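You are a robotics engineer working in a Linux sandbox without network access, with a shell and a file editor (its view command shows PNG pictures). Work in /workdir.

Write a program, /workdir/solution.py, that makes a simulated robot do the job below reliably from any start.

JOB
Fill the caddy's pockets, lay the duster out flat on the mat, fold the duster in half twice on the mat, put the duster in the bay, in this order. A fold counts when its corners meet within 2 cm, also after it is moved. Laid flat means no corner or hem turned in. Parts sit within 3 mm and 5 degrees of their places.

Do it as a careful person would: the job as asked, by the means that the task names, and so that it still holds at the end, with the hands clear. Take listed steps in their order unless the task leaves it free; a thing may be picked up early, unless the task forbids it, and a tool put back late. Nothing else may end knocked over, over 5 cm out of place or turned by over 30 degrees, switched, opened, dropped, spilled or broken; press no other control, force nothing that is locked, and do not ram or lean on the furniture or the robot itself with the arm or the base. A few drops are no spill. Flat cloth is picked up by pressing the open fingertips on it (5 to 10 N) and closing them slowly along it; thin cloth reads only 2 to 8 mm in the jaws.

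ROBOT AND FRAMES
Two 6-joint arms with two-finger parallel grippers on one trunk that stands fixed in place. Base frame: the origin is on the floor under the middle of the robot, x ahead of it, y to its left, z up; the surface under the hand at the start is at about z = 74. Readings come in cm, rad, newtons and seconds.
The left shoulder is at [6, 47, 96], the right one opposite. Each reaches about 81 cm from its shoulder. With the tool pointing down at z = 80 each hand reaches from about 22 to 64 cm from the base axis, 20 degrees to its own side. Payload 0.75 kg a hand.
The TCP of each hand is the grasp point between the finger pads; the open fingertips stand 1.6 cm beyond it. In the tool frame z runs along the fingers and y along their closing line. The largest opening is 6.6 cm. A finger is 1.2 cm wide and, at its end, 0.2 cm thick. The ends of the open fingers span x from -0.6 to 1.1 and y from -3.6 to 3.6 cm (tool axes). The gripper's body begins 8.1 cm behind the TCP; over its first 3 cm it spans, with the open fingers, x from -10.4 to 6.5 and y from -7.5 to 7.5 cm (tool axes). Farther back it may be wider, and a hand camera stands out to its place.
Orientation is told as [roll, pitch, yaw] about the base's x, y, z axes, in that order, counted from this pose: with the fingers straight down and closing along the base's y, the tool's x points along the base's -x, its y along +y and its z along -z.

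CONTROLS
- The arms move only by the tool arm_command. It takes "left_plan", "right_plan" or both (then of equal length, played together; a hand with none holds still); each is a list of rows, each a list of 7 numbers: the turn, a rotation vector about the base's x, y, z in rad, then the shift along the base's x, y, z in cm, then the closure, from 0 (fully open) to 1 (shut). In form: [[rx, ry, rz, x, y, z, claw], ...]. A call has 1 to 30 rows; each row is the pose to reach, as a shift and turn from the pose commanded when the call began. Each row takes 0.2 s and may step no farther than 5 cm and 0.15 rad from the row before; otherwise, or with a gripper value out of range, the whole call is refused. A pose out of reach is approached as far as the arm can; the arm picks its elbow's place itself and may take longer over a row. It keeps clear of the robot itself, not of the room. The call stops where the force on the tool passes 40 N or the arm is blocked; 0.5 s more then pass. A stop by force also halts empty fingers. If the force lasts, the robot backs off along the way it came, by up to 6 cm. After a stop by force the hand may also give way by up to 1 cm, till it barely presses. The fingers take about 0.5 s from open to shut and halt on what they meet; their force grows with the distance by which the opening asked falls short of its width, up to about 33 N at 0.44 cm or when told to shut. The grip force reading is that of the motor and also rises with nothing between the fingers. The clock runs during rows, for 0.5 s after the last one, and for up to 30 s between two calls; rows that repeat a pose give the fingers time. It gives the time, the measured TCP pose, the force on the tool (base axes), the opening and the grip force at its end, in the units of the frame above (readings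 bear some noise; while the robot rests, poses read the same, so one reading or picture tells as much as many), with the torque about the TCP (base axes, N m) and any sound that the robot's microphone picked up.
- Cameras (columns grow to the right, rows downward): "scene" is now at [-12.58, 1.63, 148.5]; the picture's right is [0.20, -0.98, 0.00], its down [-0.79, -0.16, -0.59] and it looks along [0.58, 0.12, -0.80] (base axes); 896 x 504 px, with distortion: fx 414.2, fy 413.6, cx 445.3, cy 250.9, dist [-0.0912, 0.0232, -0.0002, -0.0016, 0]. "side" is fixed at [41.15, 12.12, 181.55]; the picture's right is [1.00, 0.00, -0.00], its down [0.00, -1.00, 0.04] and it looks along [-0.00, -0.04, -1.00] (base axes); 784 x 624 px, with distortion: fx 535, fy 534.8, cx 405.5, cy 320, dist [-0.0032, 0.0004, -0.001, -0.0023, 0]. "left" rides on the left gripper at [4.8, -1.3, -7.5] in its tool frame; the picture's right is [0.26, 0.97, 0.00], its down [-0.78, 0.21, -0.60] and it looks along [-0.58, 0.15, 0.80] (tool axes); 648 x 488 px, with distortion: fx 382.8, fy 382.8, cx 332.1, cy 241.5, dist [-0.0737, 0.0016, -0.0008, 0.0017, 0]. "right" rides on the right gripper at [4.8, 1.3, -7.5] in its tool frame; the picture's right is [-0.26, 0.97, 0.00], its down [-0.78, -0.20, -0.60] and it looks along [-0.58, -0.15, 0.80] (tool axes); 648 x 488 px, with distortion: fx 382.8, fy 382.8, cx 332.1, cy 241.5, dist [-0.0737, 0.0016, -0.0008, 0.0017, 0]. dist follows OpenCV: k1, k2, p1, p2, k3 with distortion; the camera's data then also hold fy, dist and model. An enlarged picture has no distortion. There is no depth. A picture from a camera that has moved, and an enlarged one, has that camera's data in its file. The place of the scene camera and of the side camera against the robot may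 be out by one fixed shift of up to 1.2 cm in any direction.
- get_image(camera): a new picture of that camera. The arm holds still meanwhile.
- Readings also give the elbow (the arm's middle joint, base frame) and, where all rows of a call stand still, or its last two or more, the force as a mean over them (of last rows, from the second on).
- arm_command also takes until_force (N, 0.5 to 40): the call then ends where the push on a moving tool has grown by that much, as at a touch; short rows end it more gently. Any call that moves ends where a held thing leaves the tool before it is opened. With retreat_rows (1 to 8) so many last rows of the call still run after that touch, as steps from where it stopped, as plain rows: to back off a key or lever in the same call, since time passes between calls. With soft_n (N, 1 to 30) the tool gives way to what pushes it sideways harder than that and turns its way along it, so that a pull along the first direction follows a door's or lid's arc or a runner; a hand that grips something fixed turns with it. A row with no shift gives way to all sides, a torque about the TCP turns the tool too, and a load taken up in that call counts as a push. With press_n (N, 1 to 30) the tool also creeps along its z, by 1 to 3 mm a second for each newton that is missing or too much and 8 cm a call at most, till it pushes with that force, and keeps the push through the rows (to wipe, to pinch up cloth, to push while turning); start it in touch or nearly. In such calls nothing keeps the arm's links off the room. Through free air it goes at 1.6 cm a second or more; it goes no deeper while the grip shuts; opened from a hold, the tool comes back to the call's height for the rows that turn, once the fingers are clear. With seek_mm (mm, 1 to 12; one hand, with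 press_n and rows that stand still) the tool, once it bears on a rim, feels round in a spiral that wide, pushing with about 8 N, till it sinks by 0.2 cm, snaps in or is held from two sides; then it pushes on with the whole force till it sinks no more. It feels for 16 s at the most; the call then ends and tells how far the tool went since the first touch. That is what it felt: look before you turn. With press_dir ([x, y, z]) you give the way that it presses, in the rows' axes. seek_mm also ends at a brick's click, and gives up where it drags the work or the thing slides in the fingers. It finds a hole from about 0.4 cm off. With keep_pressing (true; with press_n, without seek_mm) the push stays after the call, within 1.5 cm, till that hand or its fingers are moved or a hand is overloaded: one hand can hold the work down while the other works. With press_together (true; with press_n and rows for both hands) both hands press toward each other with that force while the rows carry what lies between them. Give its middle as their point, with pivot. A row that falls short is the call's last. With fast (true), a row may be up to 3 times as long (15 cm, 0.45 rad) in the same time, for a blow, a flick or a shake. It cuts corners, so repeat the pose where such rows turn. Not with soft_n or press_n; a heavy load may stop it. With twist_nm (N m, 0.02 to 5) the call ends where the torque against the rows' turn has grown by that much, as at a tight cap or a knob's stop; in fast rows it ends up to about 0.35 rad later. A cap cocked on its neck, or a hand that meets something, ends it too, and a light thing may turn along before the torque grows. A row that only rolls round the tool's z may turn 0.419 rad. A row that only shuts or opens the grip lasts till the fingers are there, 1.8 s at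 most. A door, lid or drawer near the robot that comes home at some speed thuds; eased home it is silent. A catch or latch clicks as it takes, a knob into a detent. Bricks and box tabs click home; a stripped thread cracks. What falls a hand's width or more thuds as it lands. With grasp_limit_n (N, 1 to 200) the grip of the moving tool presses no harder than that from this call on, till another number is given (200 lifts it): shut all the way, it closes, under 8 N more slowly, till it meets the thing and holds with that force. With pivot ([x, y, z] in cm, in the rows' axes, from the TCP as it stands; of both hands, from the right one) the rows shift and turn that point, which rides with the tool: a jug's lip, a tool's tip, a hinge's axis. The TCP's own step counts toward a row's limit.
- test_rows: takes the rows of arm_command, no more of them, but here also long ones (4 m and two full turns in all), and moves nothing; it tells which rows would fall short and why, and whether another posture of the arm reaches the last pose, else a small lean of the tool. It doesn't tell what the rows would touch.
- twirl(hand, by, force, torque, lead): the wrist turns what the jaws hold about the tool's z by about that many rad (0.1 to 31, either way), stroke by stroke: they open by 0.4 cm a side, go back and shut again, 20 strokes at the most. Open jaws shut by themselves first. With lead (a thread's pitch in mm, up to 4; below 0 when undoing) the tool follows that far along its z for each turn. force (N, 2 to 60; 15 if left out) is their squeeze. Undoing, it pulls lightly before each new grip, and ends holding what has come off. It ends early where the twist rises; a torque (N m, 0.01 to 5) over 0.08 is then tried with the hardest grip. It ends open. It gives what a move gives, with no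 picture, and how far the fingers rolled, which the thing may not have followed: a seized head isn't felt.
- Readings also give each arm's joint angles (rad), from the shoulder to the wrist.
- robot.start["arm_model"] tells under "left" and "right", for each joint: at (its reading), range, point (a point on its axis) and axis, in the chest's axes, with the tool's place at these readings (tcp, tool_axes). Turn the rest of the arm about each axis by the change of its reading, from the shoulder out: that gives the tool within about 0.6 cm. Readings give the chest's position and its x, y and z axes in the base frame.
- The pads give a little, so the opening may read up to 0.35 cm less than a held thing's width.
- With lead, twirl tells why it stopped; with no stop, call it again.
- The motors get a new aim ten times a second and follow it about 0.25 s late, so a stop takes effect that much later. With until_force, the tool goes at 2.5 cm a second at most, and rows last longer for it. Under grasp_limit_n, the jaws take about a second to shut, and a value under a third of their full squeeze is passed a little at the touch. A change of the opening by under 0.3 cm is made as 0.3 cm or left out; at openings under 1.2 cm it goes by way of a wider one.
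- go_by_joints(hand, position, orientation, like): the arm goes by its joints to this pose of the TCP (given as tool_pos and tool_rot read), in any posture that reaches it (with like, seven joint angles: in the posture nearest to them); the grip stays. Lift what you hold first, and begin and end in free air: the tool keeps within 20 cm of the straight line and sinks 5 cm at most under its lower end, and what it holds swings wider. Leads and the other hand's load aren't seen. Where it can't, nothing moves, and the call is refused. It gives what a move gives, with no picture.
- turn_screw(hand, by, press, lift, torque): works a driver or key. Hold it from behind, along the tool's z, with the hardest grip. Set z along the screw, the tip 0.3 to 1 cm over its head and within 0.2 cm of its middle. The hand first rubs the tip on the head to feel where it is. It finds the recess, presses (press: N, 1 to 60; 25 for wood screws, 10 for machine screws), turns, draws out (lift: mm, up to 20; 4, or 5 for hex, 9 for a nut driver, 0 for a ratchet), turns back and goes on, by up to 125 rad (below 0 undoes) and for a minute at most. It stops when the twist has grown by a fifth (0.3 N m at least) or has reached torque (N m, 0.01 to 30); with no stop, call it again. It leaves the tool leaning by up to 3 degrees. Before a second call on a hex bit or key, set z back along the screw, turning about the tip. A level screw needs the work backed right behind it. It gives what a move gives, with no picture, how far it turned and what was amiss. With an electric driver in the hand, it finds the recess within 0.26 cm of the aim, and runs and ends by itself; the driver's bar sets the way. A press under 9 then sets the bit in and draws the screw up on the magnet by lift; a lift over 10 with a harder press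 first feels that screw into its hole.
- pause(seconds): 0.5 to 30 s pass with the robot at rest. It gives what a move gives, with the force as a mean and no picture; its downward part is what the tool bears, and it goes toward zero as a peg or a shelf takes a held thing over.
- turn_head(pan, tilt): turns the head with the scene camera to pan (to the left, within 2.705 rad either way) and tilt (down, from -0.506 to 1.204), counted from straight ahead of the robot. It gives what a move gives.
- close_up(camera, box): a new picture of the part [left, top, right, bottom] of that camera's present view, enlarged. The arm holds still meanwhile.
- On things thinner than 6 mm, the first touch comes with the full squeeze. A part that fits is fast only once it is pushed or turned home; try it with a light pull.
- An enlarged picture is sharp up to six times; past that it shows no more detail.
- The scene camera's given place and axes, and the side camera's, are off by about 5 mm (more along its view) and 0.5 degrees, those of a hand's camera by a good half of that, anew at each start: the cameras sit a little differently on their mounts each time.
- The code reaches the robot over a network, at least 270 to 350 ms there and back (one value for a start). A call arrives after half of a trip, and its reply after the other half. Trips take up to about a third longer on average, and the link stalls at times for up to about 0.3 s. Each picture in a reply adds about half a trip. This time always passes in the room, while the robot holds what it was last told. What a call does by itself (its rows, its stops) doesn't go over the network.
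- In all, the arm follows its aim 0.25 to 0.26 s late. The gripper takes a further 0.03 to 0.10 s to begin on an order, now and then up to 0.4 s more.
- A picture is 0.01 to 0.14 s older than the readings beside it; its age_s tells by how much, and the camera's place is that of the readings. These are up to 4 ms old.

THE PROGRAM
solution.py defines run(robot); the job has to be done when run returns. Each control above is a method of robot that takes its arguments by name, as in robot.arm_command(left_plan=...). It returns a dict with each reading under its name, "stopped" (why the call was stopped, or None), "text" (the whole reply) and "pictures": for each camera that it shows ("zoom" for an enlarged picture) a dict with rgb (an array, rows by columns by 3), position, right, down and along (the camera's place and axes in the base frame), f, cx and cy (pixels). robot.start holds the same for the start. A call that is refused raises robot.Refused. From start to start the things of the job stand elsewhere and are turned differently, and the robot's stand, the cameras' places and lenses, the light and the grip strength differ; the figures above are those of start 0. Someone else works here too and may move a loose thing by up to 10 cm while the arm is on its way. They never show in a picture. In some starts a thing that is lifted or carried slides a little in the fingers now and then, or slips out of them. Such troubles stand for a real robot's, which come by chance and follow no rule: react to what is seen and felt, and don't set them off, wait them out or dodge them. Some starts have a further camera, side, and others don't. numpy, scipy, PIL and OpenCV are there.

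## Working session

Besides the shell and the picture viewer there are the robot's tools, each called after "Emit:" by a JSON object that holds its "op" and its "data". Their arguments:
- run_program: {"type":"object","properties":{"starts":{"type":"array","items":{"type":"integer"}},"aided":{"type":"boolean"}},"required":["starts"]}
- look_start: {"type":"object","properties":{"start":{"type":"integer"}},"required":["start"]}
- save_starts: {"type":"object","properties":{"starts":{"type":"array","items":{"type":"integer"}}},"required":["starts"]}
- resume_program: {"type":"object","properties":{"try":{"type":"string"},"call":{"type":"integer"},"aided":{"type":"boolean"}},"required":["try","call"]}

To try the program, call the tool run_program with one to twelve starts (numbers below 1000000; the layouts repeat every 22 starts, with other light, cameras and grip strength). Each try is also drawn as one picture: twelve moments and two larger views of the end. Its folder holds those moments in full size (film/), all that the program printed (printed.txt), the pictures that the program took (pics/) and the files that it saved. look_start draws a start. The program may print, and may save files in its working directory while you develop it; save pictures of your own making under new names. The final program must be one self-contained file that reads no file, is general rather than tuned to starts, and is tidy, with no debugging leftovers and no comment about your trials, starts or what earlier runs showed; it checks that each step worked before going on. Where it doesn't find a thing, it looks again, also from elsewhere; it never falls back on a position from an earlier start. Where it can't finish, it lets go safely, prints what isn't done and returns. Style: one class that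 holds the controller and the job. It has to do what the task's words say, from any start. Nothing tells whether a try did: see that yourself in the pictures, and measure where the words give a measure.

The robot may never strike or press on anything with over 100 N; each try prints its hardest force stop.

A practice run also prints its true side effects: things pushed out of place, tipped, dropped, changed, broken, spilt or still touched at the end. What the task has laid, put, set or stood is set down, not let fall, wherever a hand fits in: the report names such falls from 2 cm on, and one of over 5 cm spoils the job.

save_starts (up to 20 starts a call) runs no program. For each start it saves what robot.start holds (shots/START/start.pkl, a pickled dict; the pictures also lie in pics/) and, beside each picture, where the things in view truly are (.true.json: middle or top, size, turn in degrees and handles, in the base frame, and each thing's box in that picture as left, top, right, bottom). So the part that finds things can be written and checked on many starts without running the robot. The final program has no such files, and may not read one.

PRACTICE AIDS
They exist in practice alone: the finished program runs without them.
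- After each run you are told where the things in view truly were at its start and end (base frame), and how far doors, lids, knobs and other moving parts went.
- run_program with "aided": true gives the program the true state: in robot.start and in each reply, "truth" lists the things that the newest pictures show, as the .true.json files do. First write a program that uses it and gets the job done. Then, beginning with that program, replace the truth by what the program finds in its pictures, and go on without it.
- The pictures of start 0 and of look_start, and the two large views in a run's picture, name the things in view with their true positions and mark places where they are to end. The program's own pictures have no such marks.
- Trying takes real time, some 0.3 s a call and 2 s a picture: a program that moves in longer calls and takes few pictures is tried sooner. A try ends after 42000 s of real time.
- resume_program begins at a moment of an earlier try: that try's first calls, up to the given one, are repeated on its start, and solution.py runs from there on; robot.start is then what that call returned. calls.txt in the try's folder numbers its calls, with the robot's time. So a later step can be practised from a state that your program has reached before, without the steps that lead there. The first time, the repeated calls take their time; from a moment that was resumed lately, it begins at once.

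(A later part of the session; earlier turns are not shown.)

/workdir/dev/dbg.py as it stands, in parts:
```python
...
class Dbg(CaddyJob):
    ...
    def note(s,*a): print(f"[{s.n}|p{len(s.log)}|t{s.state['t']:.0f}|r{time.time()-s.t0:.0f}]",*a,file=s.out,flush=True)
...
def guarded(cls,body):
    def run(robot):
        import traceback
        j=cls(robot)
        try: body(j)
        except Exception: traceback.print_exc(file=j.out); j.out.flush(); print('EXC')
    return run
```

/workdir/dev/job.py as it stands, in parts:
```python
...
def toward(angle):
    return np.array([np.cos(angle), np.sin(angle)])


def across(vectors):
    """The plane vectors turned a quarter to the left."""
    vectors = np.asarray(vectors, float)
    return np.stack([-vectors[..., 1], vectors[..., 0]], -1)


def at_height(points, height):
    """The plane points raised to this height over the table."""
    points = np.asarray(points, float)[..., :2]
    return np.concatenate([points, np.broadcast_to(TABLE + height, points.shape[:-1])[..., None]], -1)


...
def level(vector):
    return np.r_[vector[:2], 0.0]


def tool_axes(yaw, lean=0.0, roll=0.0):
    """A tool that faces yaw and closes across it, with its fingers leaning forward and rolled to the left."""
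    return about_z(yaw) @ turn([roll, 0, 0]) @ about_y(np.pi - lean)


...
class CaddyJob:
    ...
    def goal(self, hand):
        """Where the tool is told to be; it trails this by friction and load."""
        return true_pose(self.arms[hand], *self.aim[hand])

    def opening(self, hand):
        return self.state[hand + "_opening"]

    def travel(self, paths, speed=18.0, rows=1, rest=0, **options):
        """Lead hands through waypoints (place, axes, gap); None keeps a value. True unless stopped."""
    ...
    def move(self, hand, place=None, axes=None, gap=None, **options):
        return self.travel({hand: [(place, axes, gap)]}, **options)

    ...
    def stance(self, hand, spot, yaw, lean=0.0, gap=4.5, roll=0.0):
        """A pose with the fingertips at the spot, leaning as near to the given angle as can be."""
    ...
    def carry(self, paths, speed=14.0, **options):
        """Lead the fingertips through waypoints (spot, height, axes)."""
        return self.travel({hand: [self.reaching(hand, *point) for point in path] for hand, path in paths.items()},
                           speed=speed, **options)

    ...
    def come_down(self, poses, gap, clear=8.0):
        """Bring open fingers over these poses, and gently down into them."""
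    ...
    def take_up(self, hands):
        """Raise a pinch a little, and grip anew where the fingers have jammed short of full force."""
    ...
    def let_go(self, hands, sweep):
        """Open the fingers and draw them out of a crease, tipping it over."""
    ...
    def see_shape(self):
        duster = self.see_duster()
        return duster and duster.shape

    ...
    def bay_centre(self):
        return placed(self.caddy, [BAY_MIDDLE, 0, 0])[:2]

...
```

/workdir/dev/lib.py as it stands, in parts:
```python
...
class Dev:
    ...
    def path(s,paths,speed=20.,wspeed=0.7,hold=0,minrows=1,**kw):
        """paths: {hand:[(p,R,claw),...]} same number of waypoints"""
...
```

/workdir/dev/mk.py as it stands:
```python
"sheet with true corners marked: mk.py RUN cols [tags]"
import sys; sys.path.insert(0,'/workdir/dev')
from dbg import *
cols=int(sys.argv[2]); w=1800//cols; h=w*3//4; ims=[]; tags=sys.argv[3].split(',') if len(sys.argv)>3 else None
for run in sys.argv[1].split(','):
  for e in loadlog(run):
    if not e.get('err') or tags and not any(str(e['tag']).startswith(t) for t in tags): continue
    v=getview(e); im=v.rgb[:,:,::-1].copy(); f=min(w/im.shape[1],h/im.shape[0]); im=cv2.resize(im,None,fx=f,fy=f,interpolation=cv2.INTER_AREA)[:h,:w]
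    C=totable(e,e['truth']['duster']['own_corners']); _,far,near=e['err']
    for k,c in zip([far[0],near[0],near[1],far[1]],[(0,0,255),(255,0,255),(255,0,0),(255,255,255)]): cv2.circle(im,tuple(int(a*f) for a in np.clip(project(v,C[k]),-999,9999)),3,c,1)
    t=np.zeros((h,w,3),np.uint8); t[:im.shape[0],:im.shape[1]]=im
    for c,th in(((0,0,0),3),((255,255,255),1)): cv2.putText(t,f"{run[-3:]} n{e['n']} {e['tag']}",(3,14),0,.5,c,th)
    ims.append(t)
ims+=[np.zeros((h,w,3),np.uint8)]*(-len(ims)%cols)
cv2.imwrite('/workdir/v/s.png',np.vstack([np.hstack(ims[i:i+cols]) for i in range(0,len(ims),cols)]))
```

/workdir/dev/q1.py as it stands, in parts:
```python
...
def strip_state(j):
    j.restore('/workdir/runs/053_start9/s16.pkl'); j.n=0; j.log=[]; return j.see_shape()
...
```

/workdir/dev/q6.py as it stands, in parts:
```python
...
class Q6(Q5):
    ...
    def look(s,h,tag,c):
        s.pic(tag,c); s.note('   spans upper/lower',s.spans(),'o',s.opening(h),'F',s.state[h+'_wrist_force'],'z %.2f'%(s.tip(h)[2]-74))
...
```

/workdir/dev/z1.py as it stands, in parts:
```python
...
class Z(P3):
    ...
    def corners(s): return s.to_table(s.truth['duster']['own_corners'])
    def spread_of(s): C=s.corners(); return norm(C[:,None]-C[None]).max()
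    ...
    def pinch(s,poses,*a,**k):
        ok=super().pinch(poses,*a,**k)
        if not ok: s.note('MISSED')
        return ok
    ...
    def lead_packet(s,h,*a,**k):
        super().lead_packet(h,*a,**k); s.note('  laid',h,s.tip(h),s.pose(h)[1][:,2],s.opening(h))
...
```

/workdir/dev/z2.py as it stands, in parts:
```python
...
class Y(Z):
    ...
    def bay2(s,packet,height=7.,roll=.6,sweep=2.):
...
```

View /workdir/v/s.png

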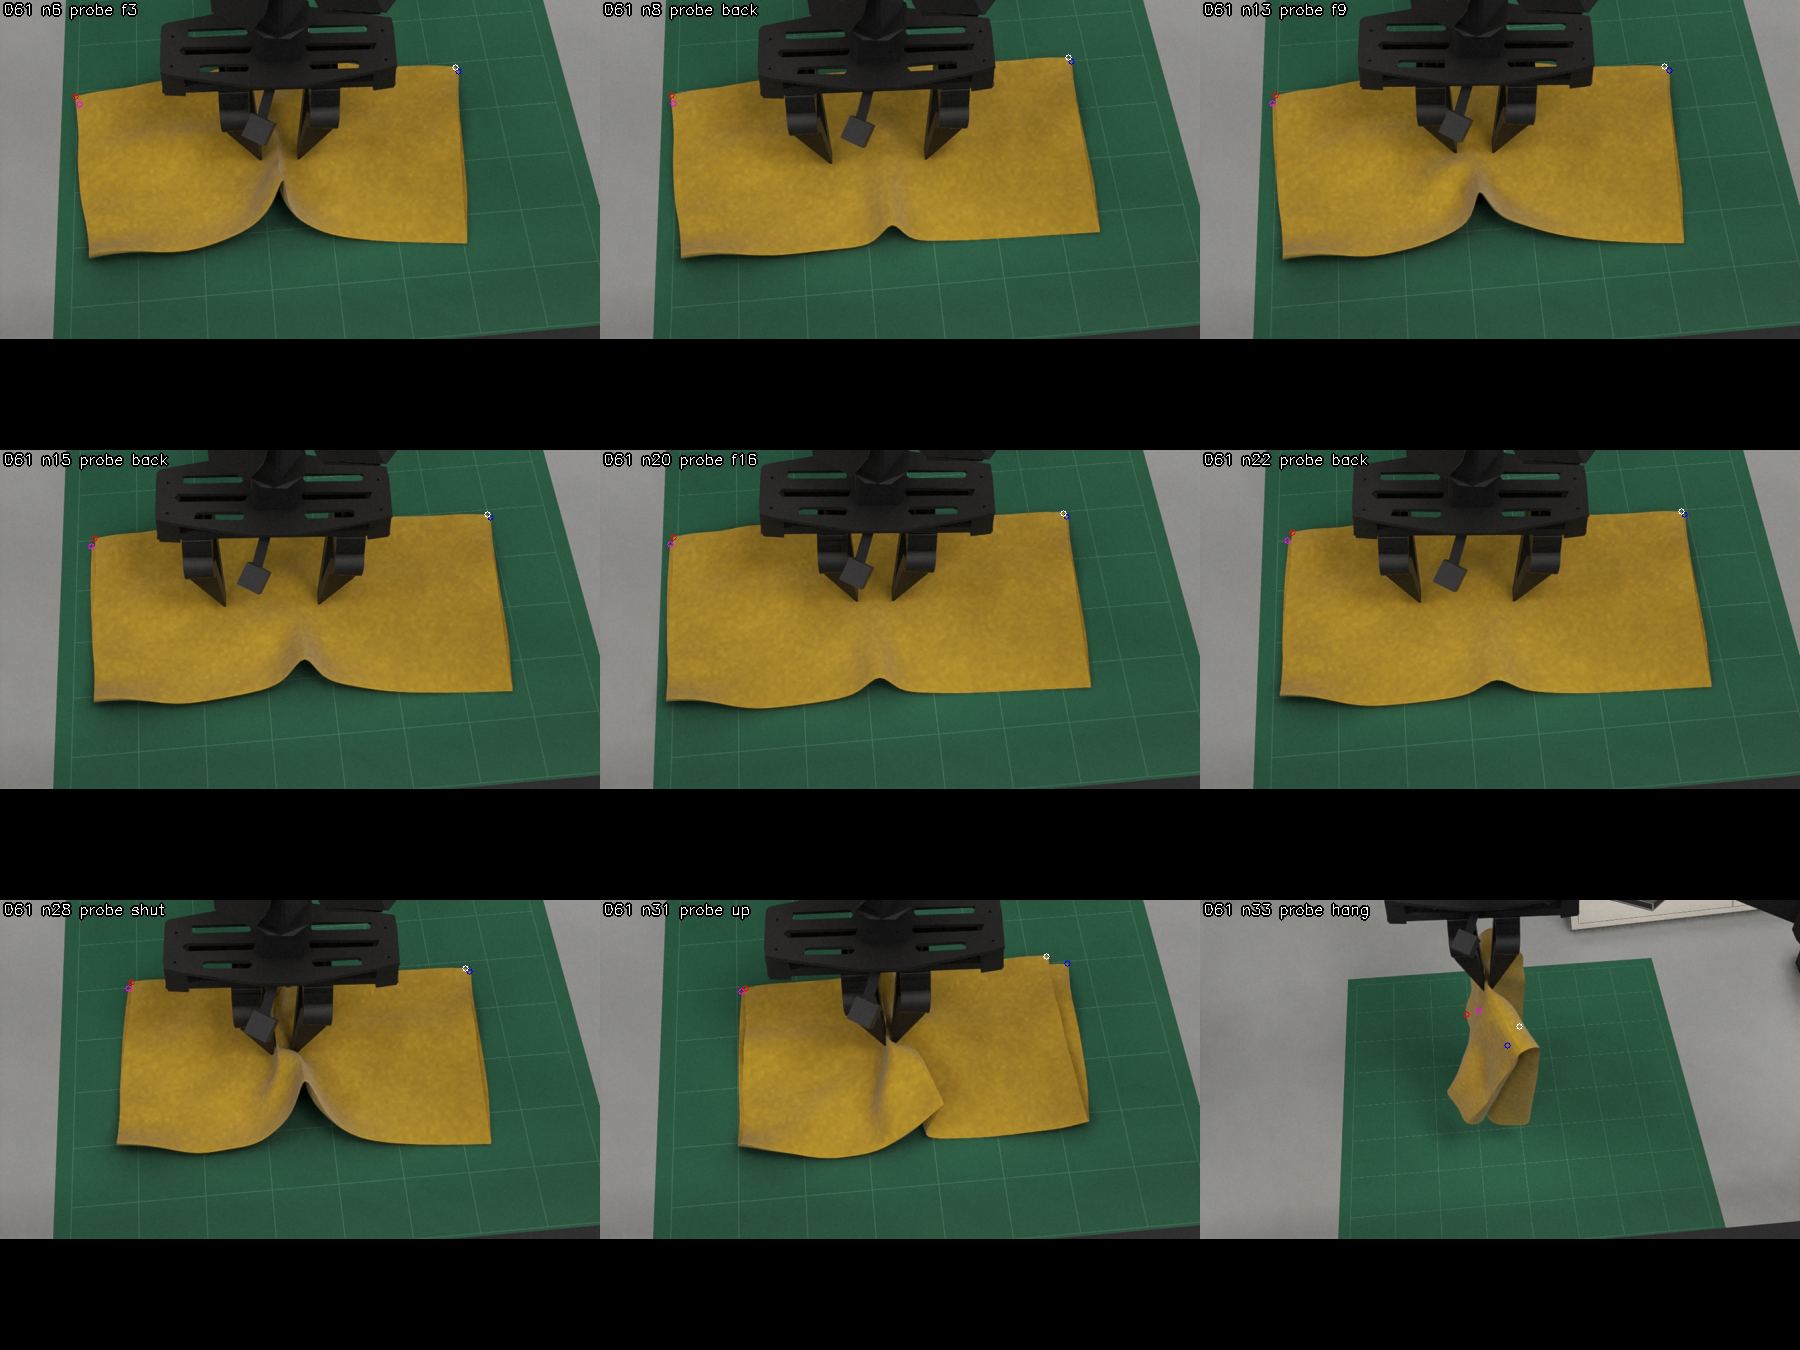

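```bash
cd /workdir; cat > dev/q7.py <<'EOF'
from q6 import *
class Q7(Q6):
    def nip(s,h,spot,yaw,gap=6.5,force=3,slide=0.,roll=0.,floor=0.,tag='nip'):
        pose=s.stance(h,at_height(spot,floor+.4),yaw,gap=gap,roll=roll); s.come_down({h:pose},gap,6.)
        g=s.goal(h)[0]; v=level(across(toward(yaw))); rows=lambda W:[(g+slide*v*(1-w/gap),None,w) for w in W]
        s.travel({h:rows([gap]*4+list(np.arange(gap-.65,1.6,-.65))+[1.3,.55,0.])},press_n=force,press_dir=[0,0,-1])
        if s.opening(h)>.7: s.note('  reshut',s.opening(h)); s.move(h,gap=0.,rest=2)
        s.look(h,tag+' shut',spot); s.take_up([h]); s.look(h,tag+' up',spot); return pose
    def hang_lay(s,h,end,yaw=0.,floor=0.,roll=.6,tag='',wall=0.):
        v=across(toward(yaw)); a=s.tip(h)[:2]
        s.carry({h:[(a,11.,s.goal(h)[1]),(end+22*v,16.+wall,tool_axes(yaw),(0,-SIDE[h]))]},speed=10,rest=3); s.pic(tag+' hang',end+20*v,15.)
        s.lead_packet(h,end,yaw,((19,12.5,.3*roll),(7,8.5,.7*roll),(1.5,3.4,roll),(0,1.2+floor,roll))); s.pic(tag+' down',end+6*v)
        s.let_go([h],-3.*v); s.pic(tag+' free',end+6*v)
def main(j):
    sh=strip_state(j); h=R_; u=toward(sh.yaw); c=sh.corners[1:3].mean(0)+8.3*u
    j.nip(h,c,sh.yaw); j.hang_lay(h,np.array([38.,-14.]),tag='f2')
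    p=j.see_shape(); v=across(toward(p.yaw))
    j.nip(h,p.corners[2:].mean(0)+(4.8-3.25)*v+.7*toward(p.yaw),p.yaw,slide=3.25,roll=.05,tag='scoop')
    j.bay2(p); j.pic('bay',j.bay_centre())
EOF
cat > solution.py <<'EOF'
import sys; sys.path.insert(0,'/workdir/dev')
from q7 import *
run=guarded(Q7,main)
EOF
```

```text
(no output)
```

Emit:
{"op": "resume_program", "data": {"try": "053_start9", "call": 243, "aided": true}}

```text
start 9: the program ran to its end; ended at 570 s after 37 calls; force stops 0; side effects: none; picture: runs/062_start9/film.png
truly, at the start (base frame, cm): lens cleaner bottle middle [56.5, -36.7, 78.8], turned 165.0 degrees; pocket line tester middle [27.2, -33.4, 77.4], turned 69.0 degrees; pocket torch middle [35.5, -31.1, 77.8], turned 45.0 degrees; fuse case middle [42.3, -34.2, 75.8], turned 6.0 degrees; spare lock relay middle [41.6, -25.8, 75.9], turned 62.0 degrees; spare push switch middle [48.1, -28.5, 75.8], turned -164.0 degrees; small screw pot middle [50.2, -36.2, 76.0], turned -158.0 degrees; duster middle [39.4, 13.9, 75.5], its own corners [[44.1, 20.2, 74.1], [40.2, 14.9, 74.1], [29.0, 5.1, 74.1], [29.5, 14.5, 74.1]], 28% lying open; mat top [39.6, -6.0, 74.0], turned -90.0 degrees; bay top [45.6, -52.5, 74.4], turned -90.0 degrees; service caddy middle [38.8, -52.5, 75.2], turned -90.0 degrees; leaflet middle [74.3, -35.7, 87.3], turned -87.0 degrees
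truly, at the end (base frame, cm): lens cleaner bottle middle [32.6, -45.7, 79.2], turned 164.0 degrees; pocket line tester middle [32.7, -52.5, 77.8], turned 89.0 degrees; pocket torch middle [32.6, -59.4, 78.2], turned 43.0 degrees; fuse case middle [26.0, -45.1, 76.2], turned -90.0 degrees; spare lock relay middle [26.0, -50.4, 76.3], turned 90.0 degrees; spare push switch middle [26.1, -54.9, 76.2], turned 46.0 degrees; small screw pot middle [26.0, -59.9, 76.4], turned 171.0 degrees; duster middle [42.4, -47.0, 76.0], its own corners [[44.1, -32.7, 74.1], [40.3, -41.7, 74.1], [47.4, -48.7, 76.2], [47.8, -45.0, 76.6]], 31% lying open; mat top [39.6, -6.0, 74.0], turned -90.0 degrees; bay top [45.7, -52.5, 74.4], turned -90.0 degrees; service caddy middle [38.8, -52.5, 75.2], turned -90.0 degrees
```

```bash
cd /workdir; cat runs/062*/log.txt; python3 dev/mk.py 062 4
```

```text
[1|p1|t506|r2] LOOK 0.51 at [-2.4   2.59] [15.05 29.79 15.01 29.38] -3 [0.49 1.22 0.42 0.1 ] 1.12 0.03 true 0.51 top 1.8 [29.1, 0.4, 29.2, 0.9, 28.9, 29.4]
[4|p1|t515|r13]   at r e=[-0.01  0.14  0.06] lean=-1 F=1.6
[6|p2|t518|r38] ERR nip shut max 26.9 top 3.3 | inL [-0.7  0.4  0. ] | inR [ -0.19 -26.5    0.  ] | outR [  0.01 -26.2    0.1 ]
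[6|p2|t518|r38]    spans upper/lower [26.2  26.91] o 0.17 F [-1.3, -1.6, 3.2] z -0.04
[7|p2|t520|r49]   up r [37.66 -3.68 74.93] o=0.17 g=31.9
[8|p3|t520|r52] ERR nip up max 28.1 top 2.9 | inL [-0.9  1.1  0. ] | inR [ -0.29 -27.     0.  ] | outR [  0.01 -26.7    0.1 ]
[8|p3|t520|r52]    spans upper/lower [26.7  28.11] o 0.17 F [0.2, 0.9, -2.3] z 0.93
[10|p4|t524|r73] ERR f2 hang max 19.1 top 18.2 | inL [ 1.72  4.79 -1.1 ] | inR [ -4.45 -13.28  -1.1 ] | outR [ 1.5  -1.01  3.7 ]
[14|p4|t531|r103]   laid right [ 37.48 -14.32  76.13] [ 0.01  0.56 -0.83] 0.15
[15|p5|t531|r105] ERR f2 down max 17.6 top 4.6 | inL [-1.17  8.2  -1.5 ] | inR [-2.23 -9.39 -1.5 ] | outR [ 3.78 -5.71 -0.4 ]
[18|p6|t538|r121] ERR f2 free max 17.6 top 4.4 | inL [-1.37  8.2  -1.3 ] | inR [-2.43 -9.39 -1.3 ] | outR [ 3.48 -5.81  0.  ]
[19|p7|t538|r123] LOOK 0.31 at [-0.06  1.92] [16.19 23.69 12.1  22.  ] 27 [4.05 0.33 3.4  2.21] 2.55 0.69 true 0.32 top 4.4 [17.6, 7.0, 6.8, 8.4, 14.9, 9.8]
[22|p7|t546|r136]   at r e=[0.04 0.04 0.12] lean=-1 F=2.8
[24|p8|t549|r159] ERR scoop shut max 17.4 top 4.0 | inL [-2.47  9.01 -0.4 ] | inR [-2.73 -8.39 -0.4 ] | outR [ 2.68 -4.71  1.4 ]
[24|p8|t549|r159]    spans upper/lower [ 5.6 17.4] o 0.23 F [-2.7, -4.2, 4.4] z 0.14
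[25|p8|t551|r168]   up r [ 41.45 -10.38  75.  ] o=0.23 g=32.3
[26|p9|t551|r171] ERR scoop up max 17.5 top 4.1 | inL [-2.07  9.11 -0.3 ] | inR [-3.03 -8.39 -0.3 ] | outR [ 2.58 -4.91  1.5 ]
[26|p9|t551|r171]    spans upper/lower [ 5.75 17.52] o 0.23 F [-0.4, 0.4, -2.9] z 1.00
[28|p10|t554|r189] ERR dragged max 17.6 top 8.5 | inL [-3.17 10.01 -0.4 ] | inR [-4.03 -7.59 -0.4 ] | outR [ 1.89 -4.11  0.9 ]
[28|p10|t554|r189]      tip [ 44.26 -24.83  80.14] o 0.23 top corner-tip [ 0.29 11.81 -5.64]
[32|p10|t563|r226]   laid right [ 43.98 -57.22  75.81] [-0.    0.57 -0.82] 0.23
[33|p11|t563|r229] ERR downbay max 16.8 top 4.7 | inL [-3.76 12.51 -2.8 ] | inR [-7.49  3.53 -2.8 ] | outR [-0.41 -3.8  -0.5 ]
[33|p11|t563|r229]      tip [ 43.98 -57.22  75.81] o 0.23 top corner-tip [ 3.75 11.98  1.09]
[37|p12|t570|r245] ERR bay max 16.5 top 4.6 | inL [-3.66 12.31 -2.5 ] | inR [-7.49  3.33 -2.5 ] | outR [-0.41 -3.7  -0.4 ]
```

View /workdir/v/s.png

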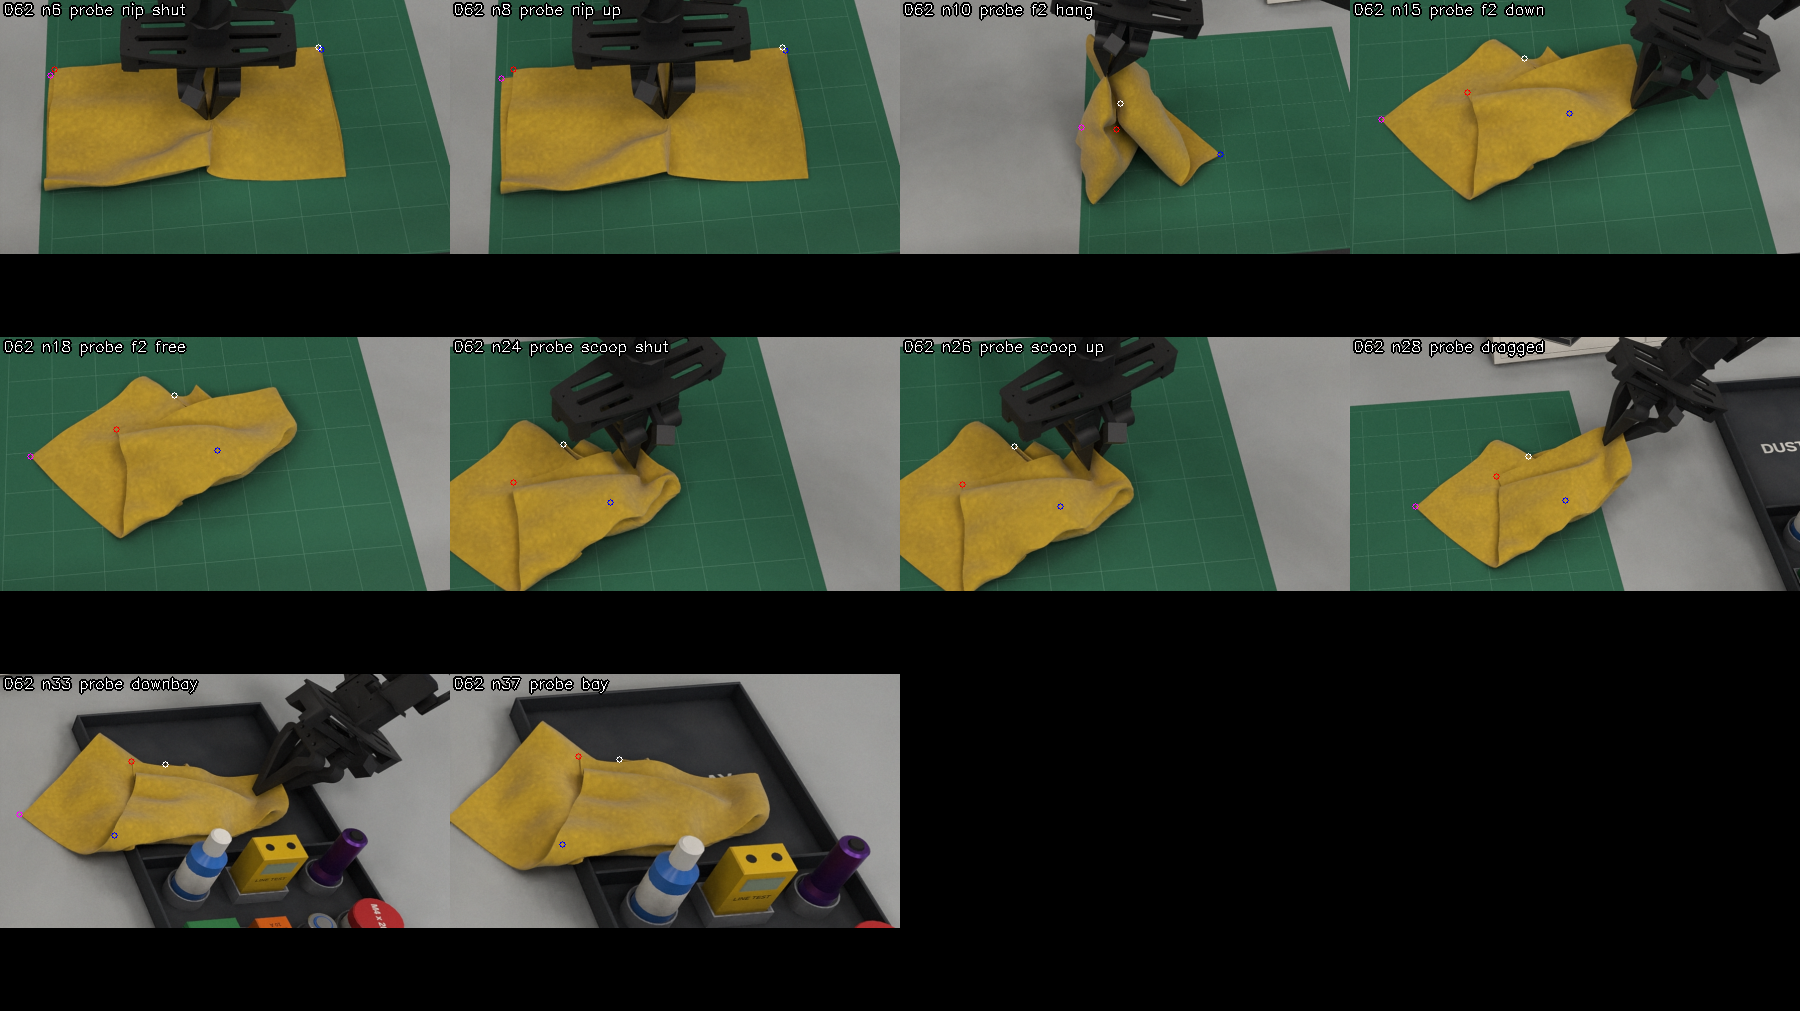

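```bash
cd /workdir; cat > dev/q8.py <<'EOF'
from q7 import *
class Q8(Q7):
    def seed(s,h,sh,lift=4.):
        u=toward(sh.yaw); c=sh.corners[1:3].mean(0); P=s.stance(h,at_height(c+1.2*u,.3),sh.yaw,gap=6.5)
        s.pinch({h:P},6.5,c+7*u); s.look(h,'seed',c+7*u)
        s.travel({h:[(P[0]+lift*UP,),(P[0]+.5*UP,),(None,None,2.),(P[0]+6*UP,)]},speed=9); s.look(h,'seeded',c+7*u)
def main(j):
    sh=strip_state(j); h=R_; u=toward(sh.yaw); c=sh.corners[1:3].mean(0)+8.*u
    j.seed(h,sh); j.nip(h,c,sh.yaw)
    if j.opening(h)<.28: return
    j.hang_lay(h,np.array([38.,-14.]),tag='f2')
    if j.spread_of()>4: return
    p=j.see_shape(); v=across(toward(p.yaw))
    j.nip(h,p.corners[2:].mean(0)+(4.8-3.25)*v+.7*toward(p.yaw),p.yaw,slide=3.25,roll=.05,tag='scoop')
    j.bay2(p); j.pic('bay',j.bay_centre())
EOF
cat > solution.py <<'EOF'
import sys; sys.path.insert(0,'/workdir/dev')
from q8 import *
run=guarded(Q8,main)
EOF
```

```text
(no output)
```

Emit:
{"op": "resume_program", "data": {"try": "053_start9", "call": 243, "aided": true}}

```text
start 9: the program ran to its end; ended at 590 s after 45 calls; force stops 0; side effects: none; picture: runs/063_start9/film.png
truly, at the start (base frame, cm): lens cleaner bottle middle [56.5, -36.7, 78.8], turned 165.0 degrees; pocket line tester middle [27.2, -33.4, 77.4], turned 69.0 degrees; pocket torch middle [35.5, -31.1, 77.8], turned 45.0 degrees; fuse case middle [42.3, -34.2, 75.8], turned 6.0 degrees; spare lock relay middle [41.6, -25.8, 75.9], turned 62.0 degrees; spare push switch middle [48.1, -28.5, 75.8], turned -164.0 degrees; small screw pot middle [50.2, -36.2, 76.0], turned -158.0 degrees; duster middle [39.4, 13.9, 75.5], its own corners [[44.1, 20.2, 74.1], [40.2, 14.9, 74.1], [29.0, 5.1, 74.1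], [29.5, 14.5, 74.1]], 28% lying open; mat top [39.6, -6.0, 74.0], turned -90.0 degrees; bay top [45.6, -52.5, 74.4], turned -90.0 degrees; service caddy middle [38.8, -52.5, 75.2], turned -90.0 degrees; leaflet middle [74.3, -35.7, 87.3], turned -87.0 degrees
truly, at the end (base frame, cm): lens cleaner bottle middle [32.6, -45.7, 79.2], turned 164.0 degrees; pocket line tester middle [32.7, -52.5, 77.8], turned 89.0 degrees; pocket torch middle [32.6, -59.4, 78.2], turned 43.0 degrees; fuse case middle [26.0, -45.1, 76.2], turned -90.0 degrees; spare lock relay middle [26.0, -50.4, 76.3], turned 90.0 degrees; spare push switch middle [26.1, -54.9, 76.2], turned 46.0 degrees; small screw pot middle [26.0, -59.9, 76.4], turned 171.0 degrees; duster middle [43.7, -52.7, 74.9], its own corners [[50.2, -45.5, 75.0], [50.1, -45.2, 74.8], [50.9, -46.3, 74.5], [50.4, -45.8, 75.1]], 26% lying open; mat top [39.6, -6.0, 74.0], turned -90.0 degrees; bay top [45.7, -52.5, 74.4], turned -90.0 degrees; service caddy middle [38.8, -52.5, 75.2], turned -90.0 degrees
```

```bash
cd /workdir; cat runs/063*/log.txt; python3 dev/mk.py 063 4
```

```text
[1|p1|t506|r2] LOOK 0.51 at [-2.4   2.59] [15.05 29.79 15.01 29.38] -3 [0.49 1.22 0.42 0.1 ] 1.12 0.03 true 0.51 top 1.8 [29.1, 0.4, 29.2, 0.9, 28.9, 29.4]
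[4|p1|t515|r14]   at r e=[-0.03  0.07  0.01] lean=-1 F=1.7
[7|p1|t527|r92]   up r [30.77 -3.25 74.95] o=0.27 g=31.3
[8|p2|t527|r94] ERR seed max 29.3 top 3.0 | inL [-0.4 -0.3 -0.1] | inR [ -2.3  -29.19  -0.1 ] | outR [ -2.1  -28.89   0.  ]
[8|p2|t527|r94]    spans upper/lower [28.97 28.96] o 0.27 F [-0.2, -1.0, -2.3] z 0.95
[10|p3|t530|r112] ERR seeded max 28.7 top 3.6 | inL [-0.3 -0.4 -0.1] | inR [ -1.3 -28.7  -0.1] | outR [ -1.1 -28.4   0.1]
[10|p3|t530|r112]    spans upper/lower [28.42 28.31] o 1.97 F [0.1, 0.3, -2.5] z 5.26
[13|p3|t535|r124]   at r e=[-0.06  0.12  0.04] lean=-1 F=2.2
[15|p4|t539|r151] ERR nip shut max 24.0 top 5.2 | inL [-0.1 -0.1 -0.1] | inR [ -0.88 -24.    -0.1 ] | outR [ -0.68 -23.7    0.1 ]
[15|p4|t539|r151]    spans upper/lower [23.71 23.91] o 0.29 F [-2.9, -3.7, 3.3] z -0.01
[16|p4|t541|r164]   up r [37.56 -3.72 74.95] o=0.29 g=32.4
[17|p5|t541|r167] ERR nip up max 24.2 top 6.3 | inL [-0.2  0.  -0.1] | inR [ -1.28 -24.2   -0.1 ] | outR [ -1.08 -23.9    0.1 ]
[17|p5|t541|r167]    spans upper/lower [23.92 24.22] o 0.29 F [3.0, 3.8, -2.9] z 0.95
[19|p6|t545|r198] ERR f2 hang max 4.1 top 20.4 | inL [-0.61 -2.7  -0.4 ] | inR [-1.31 -3.3  -1.7 ] | outR [ 1.19 -3.9  -0.6 ]
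[23|p6|t552|r243]   laid right [ 37.54 -14.34  75.95] [ 0.01  0.56 -0.83] 0.29
[24|p7|t552|r247] ERR f2 down max 2.4 top 4.8 | inL [-0.1 -0.2 -0.1] | inR [-0.5  0.3 -0.2] | outR [ 0.99 -1.6  -0.3 ]
[27|p8|t559|r265] ERR f2 free max 2.5 top 2.2 | inL [-0.2 -0.1 -0.2] | inR [-0.6  0.4 -0.2] | outR [ 0.89 -1.6  -0.4 ]
[28|p9|t559|r267] LOOK 0.27 at [-3.95 -5.11] [15.46 15.09 14.76 15.62] 12 [0.6  0.39 0.73 0.1 ] 0.80 0.06 true 0.26 top 2.2 [0.6, 2.5, 1.9, 0.3, 1.9, 0.7]
[31|p9|t566|r282]   at r e=[-0.03  0.15 -0.01] lean=-1 F=1.0
[33|p10|t570|r310] ERR scoop shut max 2.5 top 3.4 | inL [-0.3  0.2  0. ] | inR [-0.7  0.5 -0.1] | outR [ 1.1 -1.3 -0.2]
[33|p10|t570|r310]    spans upper/lower [1.71 0.51] o 0.53 F [-1.5, -2.5, 6.0] z 0.64
[34|p10|t572|r324]   up r [ 36.87 -13.96  75.83] o=0.34 g=32.3
[35|p11|t572|r327] ERR scoop up max 2.3 top 4.7 | inL [-0.2  0.2 -0.1] | inR [-0.6  0.5 -0.2] | outR [ 1.  -1.1 -0.3]
[35|p11|t572|r327]    spans upper/lower [1.52 0.51] o 0.34 F [0.1, 0.0, -2.2] z 1.83
[37|p12|t576|r356] ERR dragged max 2.3 top 7.7 | inL [-0.2  0.1 -0.1] | inR [-0.5  0.5 -0.2] | outR [ 0.69 -1.5  -0.3 ]
[37|p12|t576|r356]      tip [ 44.31 -28.6   79.92] o 0.34 top corner-tip [ 5.22  9.96 -5.52]
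[41|p12|t584|r414]   laid right [ 44.07 -57.21  75.81] [ 0.    0.57 -0.82] 0.34
[42|p13|t584|r418] ERR downbay max 1.3 top 4.1 | inL [-0.1  0.4 -0.1] | inR [-0.2  0.7 -0.3] | outR [ 0.5 -0.4 -0.6]
[42|p13|t584|r418]      tip [ 44.07 -57.21  75.81] o 0.34 top corner-tip [ 6.16 11.17 -0.71]
[45|p14|t589|r440] ERR bay max 1.4 top 2.5 | inL [-0.2  0.3 -0.1] | inR [-0.3  0.6 -0.3] | outR [ 0.5 -0.5 -0.6]
```

View /workdir/v/s.png

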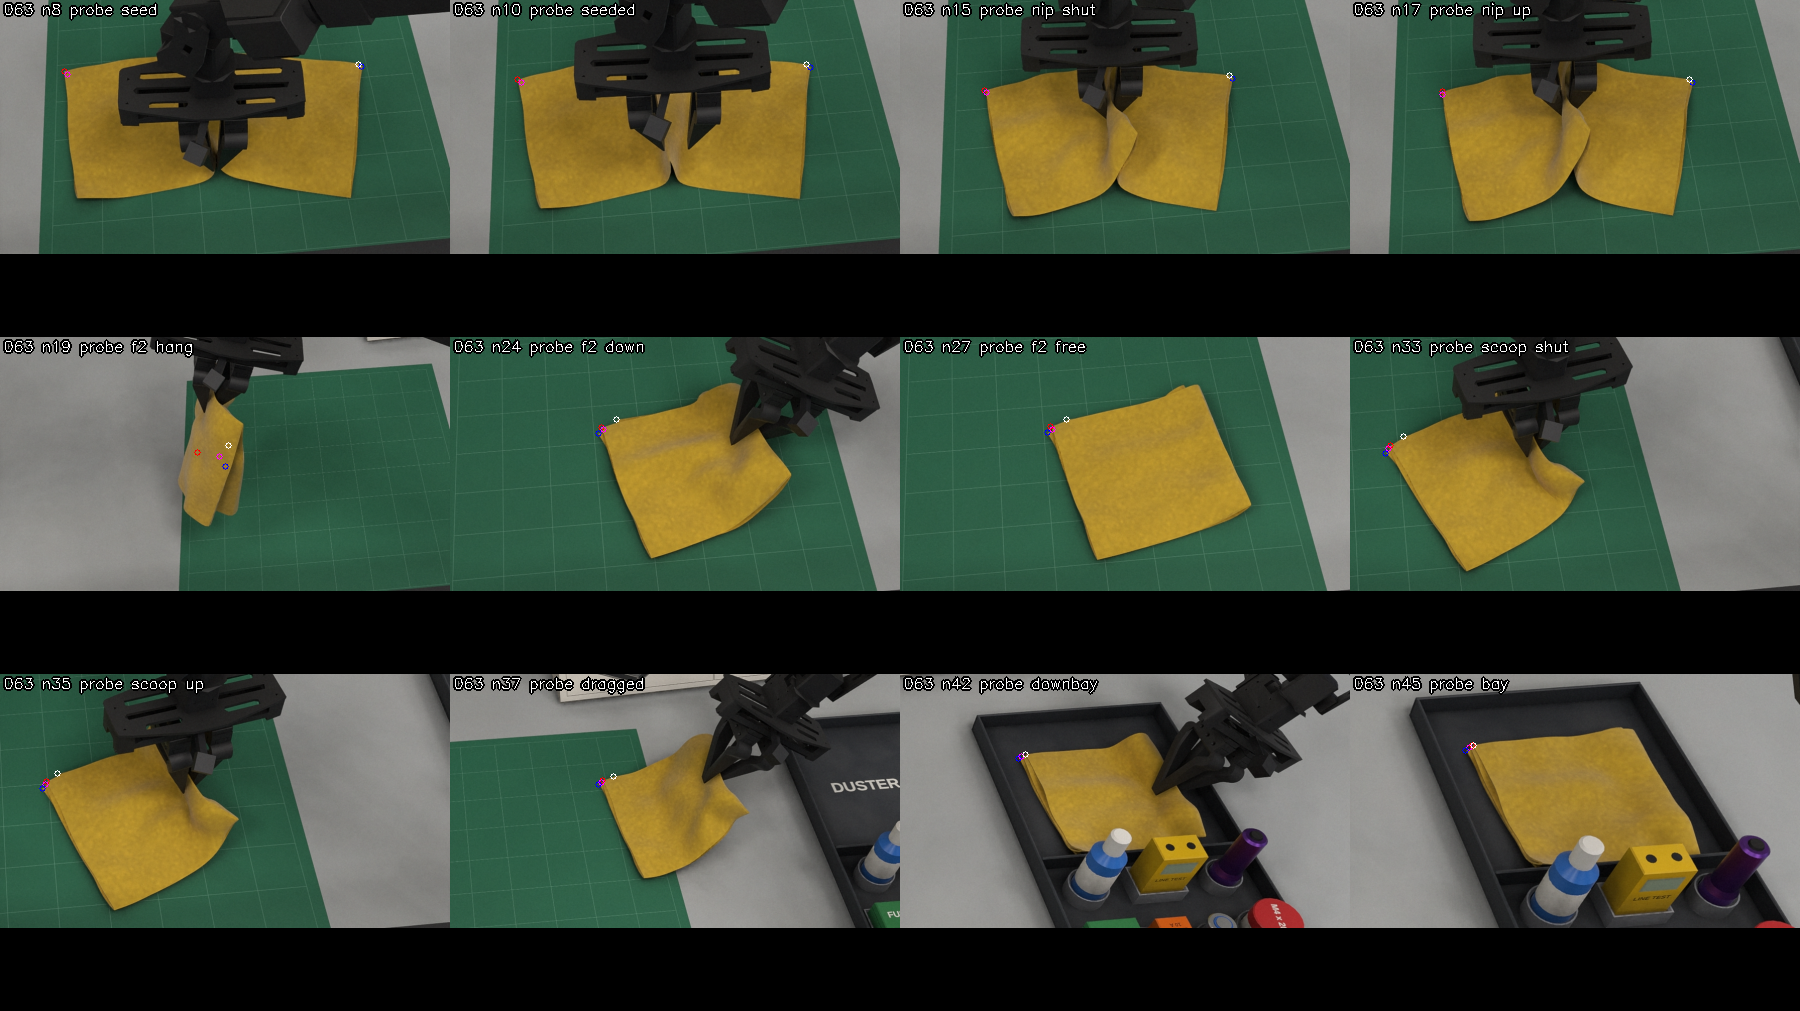

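```bash
cd /workdir; cat > dev/q9.py <<'EOF'
from q8 import *
class Q9(Q8):
    def hang_len(s,h): return s.tip(h)[2]-s.corners()[:,2].min()
    def relay(s,h,end,roll,tag,end_roll=.6,drag=10.,fast=10):
        v=np.array([0,1.]); a=s.tip(h)[:2]; ax=lambda r:tool_axes(0.,0.,r); ah=(0,-SIDE[h])
        s.carry({h:[((a+end+20*v)/2,10.,ax(roll/2),ah),(end+(drag+11)*v,14.5,ax(roll),ah)]},speed=14,rest=3); s.pic(tag+' hang',end+20*v,14.); L=s.hang_len(h); s.note('   hang length %.1f'%L)
        s.lead_packet(h,end,0.,((drag+10,L+.3,roll),(9,L-3.,roll),(1.5,3.4,end_roll),(0,1.2,end_roll)),fast); s.pic(tag+' down',end+6*v)
def main(j):
    sh=strip_state(j); h=R_; u=toward(sh.yaw); c=sh.corners[1:3].mean(0)+10.5*u
    j.seed(h,sh,5.5); j.nip(h,c,sh.yaw)
    if j.opening(h)<.26: return
    end=np.array([40.,-18.])
    j.relay(h,end,0.,'r0'); j.relay(h,end,1.1,'r1.1'); j.relay(h,end,-.5,'r-.5')
    j.let_go([h],np.array([0,-3.])); j.pic('free',end+[0,6])
EOF
cat > solution.py <<'EOF'
import sys; sys.path.insert(0,'/workdir/dev')
from q9 import *
run=guarded(Q9,main)
EOF
```

```text
(no output)
```

Emit:
{"op": "resume_program", "data": {"try": "053_start9", "call": 243, "aided": true}}

```text
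start 9: the program ran to its end; ended at 595 s after 41 calls; force stops 0; side effects: none; picture: runs/064_start9/film.png
truly, at the start (base frame, cm): lens cleaner bottle middle [56.5, -36.7, 78.8], turned 165.0 degrees; pocket line tester middle [27.2, -33.4, 77.4], turned 69.0 degrees; pocket torch middle [35.5, -31.1, 77.8], turned 45.0 degrees; fuse case middle [42.3, -34.2, 75.8], turned 6.0 degrees; spare lock relay middle [41.6, -25.8, 75.9], turned 62.0 degrees; spare push switch middle [48.1, -28.5, 75.8], turned -164.0 degrees; small screw pot middle [50.2, -36.2, 76.0], turned -158.0 degrees; duster middle [39.4, 13.9, 75.5], its own corners [[44.1, 20.2, 74.1], [40.2, 14.9, 74.1], [29.0, 5.1, 74.1], [29.5, 14.5, 74.1]], 28% lying open; mat top [39.6, -6.0, 74.0], turned -90.0 degrees; bay top [45.6, -52.5, 74.4], turned -90.0 degrees; service caddy middle [38.8, -52.5, 75.2], turned -90.0 degrees; leaflet middle [74.3, -35.7, 87.3], turned -87.0 degrees
truly, at the end (base frame, cm): lens cleaner bottle middle [32.6, -45.7, 79.2], turned 164.0 degrees; pocket line tester middle [32.7, -52.5, 77.8], turned 89.0 degrees; pocket torch middle [32.6, -59.4, 78.2], turned 43.0 degrees; fuse case middle [26.0, -45.1, 76.2], turned -90.0 degrees; spare lock relay middle [26.0, -50.4, 76.3], turned 90.0 degrees; spare push switch middle [26.1, -54.9, 76.2], turned 46.0 degrees; small screw pot middle [26.0, -59.9, 76.4], turned 171.0 degrees; duster middle [36.6, -14.5, 75.2], its own corners [[39.5, -5.4, 74.1], [38.7, -5.0, 74.1], [44.0, -9.4, 74.4], [39.0, -7.4, 74.7]], 24% lying open; mat top [39.6, -6.0, 74.0], turned -90.0 degrees; bay top [45.7, -52.5, 74.4], turned -90.0 degrees; service caddy middle [38.8, -52.5, 75.2], turned -90.0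 degrees
```

```bash
cd /workdir; cat runs/064*/log.txt; python3 dev/mk.py 064 4
```

```text
[1|p1|t506|r2] LOOK 0.51 at [-2.4   2.59] [15.05 29.79 15.01 29.38] -3 [0.49 1.22 0.42 0.1 ] 1.12 0.03 true 0.51 top 1.8 [29.1, 0.4, 29.2, 0.9, 28.9, 29.4]
[4|p1|t515|r13]   at r e=[-0.11  0.11 -0.01] lean=-1 F=1.7
[6|p1|t521|r48]   up r [30.68 -3.2  74.86] o=0.21 g=31.9
[7|p2|t521|r50] ERR seed max 29.2 top 3.0 | inL [-0.4 -0.3 -0.1] | inR [ -2.2  -29.09  -0.1 ] | outR [ -2.   -28.79   0.  ]
[7|p2|t521|r50]    spans upper/lower [28.86 28.85] o 0.21 F [0.7, 2.0, -2.2] z 0.86
[9|p3|t524|r67] ERR seeded max 27.7 top 4.6 | inL [-0.4 -0.4 -0.1] | inR [ -1.  -27.7  -0.1] | outR [ -0.7 -27.5   0. ]
[9|p3|t524|r67]    spans upper/lower [27.51 27.3 ] o 2.02 F [0.3, 0.1, -2.9] z 5.38
[12|p3|t530|r75]   at r e=[0.03 0.08 0.01] lean=-1 F=2.2
[14|p4|t539|r141] ERR nip shut max 23.7 top 5.3 | inL [ 0.5  1.4 -0.4] | inR [  0.62 -22.3   -0.4 ] | outR [  1.33 -21.4   -0.3 ]
[14|p4|t539|r141]    spans upper/lower [21.45 23.7 ] o 0.36 F [-0.5, -1.3, 5.6] z -0.00
[16|p4|t553|r225]   up r [40.36 -3.64 76.21] o=0.32 g=31.9
[17|p5|t553|r228] ERR nip up max 24.1 top 6.7 | inL [ 0.61  1.9  -0.2 ] | inR [  0.72 -22.2   -0.2 ] | outR [  1.63 -21.01  -0.1 ]
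[17|p5|t553|r228]    spans upper/lower [21.07 24.1 ] o 0.32 F [-3.1, -4.4, -0.2] z 2.21
[19|p6|t556|r245] ERR r0 hang max 5.7 top 17.1 | inL [ 1.6  -1.21 -2.8 ] | inR [ 0.69 -2.1  -3.5 ] | outR [ 4.59 -3.12 -1.3 ]
[19|p6|t556|r245]    hang length 13.1
[23|p6|t564|r283]   laid right [ 39.62 -18.13  76.43] [ 0.    0.56 -0.83] 0.29
[24|p7|t564|r286] ERR r0 down max 5.0 top 5.4 | inL [ 1.61  2.29 -0.6 ] | inR [ 0.91  2.5  -0.6 ] | outR [ 4.8  -0.62 -0.5 ]
[26|p8|t568|r311] ERR r1.1 hang max 5.8 top 17.2 | inL [ 0.7 -1.1 -2.9] | inR [-0.5 -0.4 -4.1] | outR [ 2.59 -4.31 -2.8 ]
[26|p8|t568|r311]    hang length 12.5
[30|p8|t574|r358]   laid right [ 39.63 -18.4   76.13] [ 0.01  0.56 -0.83] 0.29
[31|p9|t574|r363] ERR r1.1 down max 5.5 top 5.2 | inL [ 1.11  1.9  -0.8 ] | inR [-0.29  2.8  -0.8 ] | outR [ 4.2  -0.31 -0.7 ]
[33|p10|t580|r432] ERR r-.5 hang max 5.3 top 19.0 | inL [ 0.1 -0.8 -3. ] | inR [-0.8 -0.7 -3.8] | outR [ 3.59 -2.11 -1.1 ]
[33|p10|t580|r432]    hang length 13.5
[37|p10|t588|r498]   laid right [ 39.31 -18.39  76.02] [-0.    0.55 -0.83] 0.29
[38|p11|t588|r501] ERR r-.5 down max 6.9 top 5.0 | inL [ 0.81  2.3  -0.7 ] | inR [-0.09  2.7  -0.7 ] | outR [ 5.29 -1.62 -0.4 ]
[41|p12|t594|r529] ERR free max 6.9 top 5.0 | inL [ 0.51  2.   -0.6 ] | inR [-0.29  2.4  -0.6 ] | outR [ 4.99 -2.02 -0.3 ]
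```

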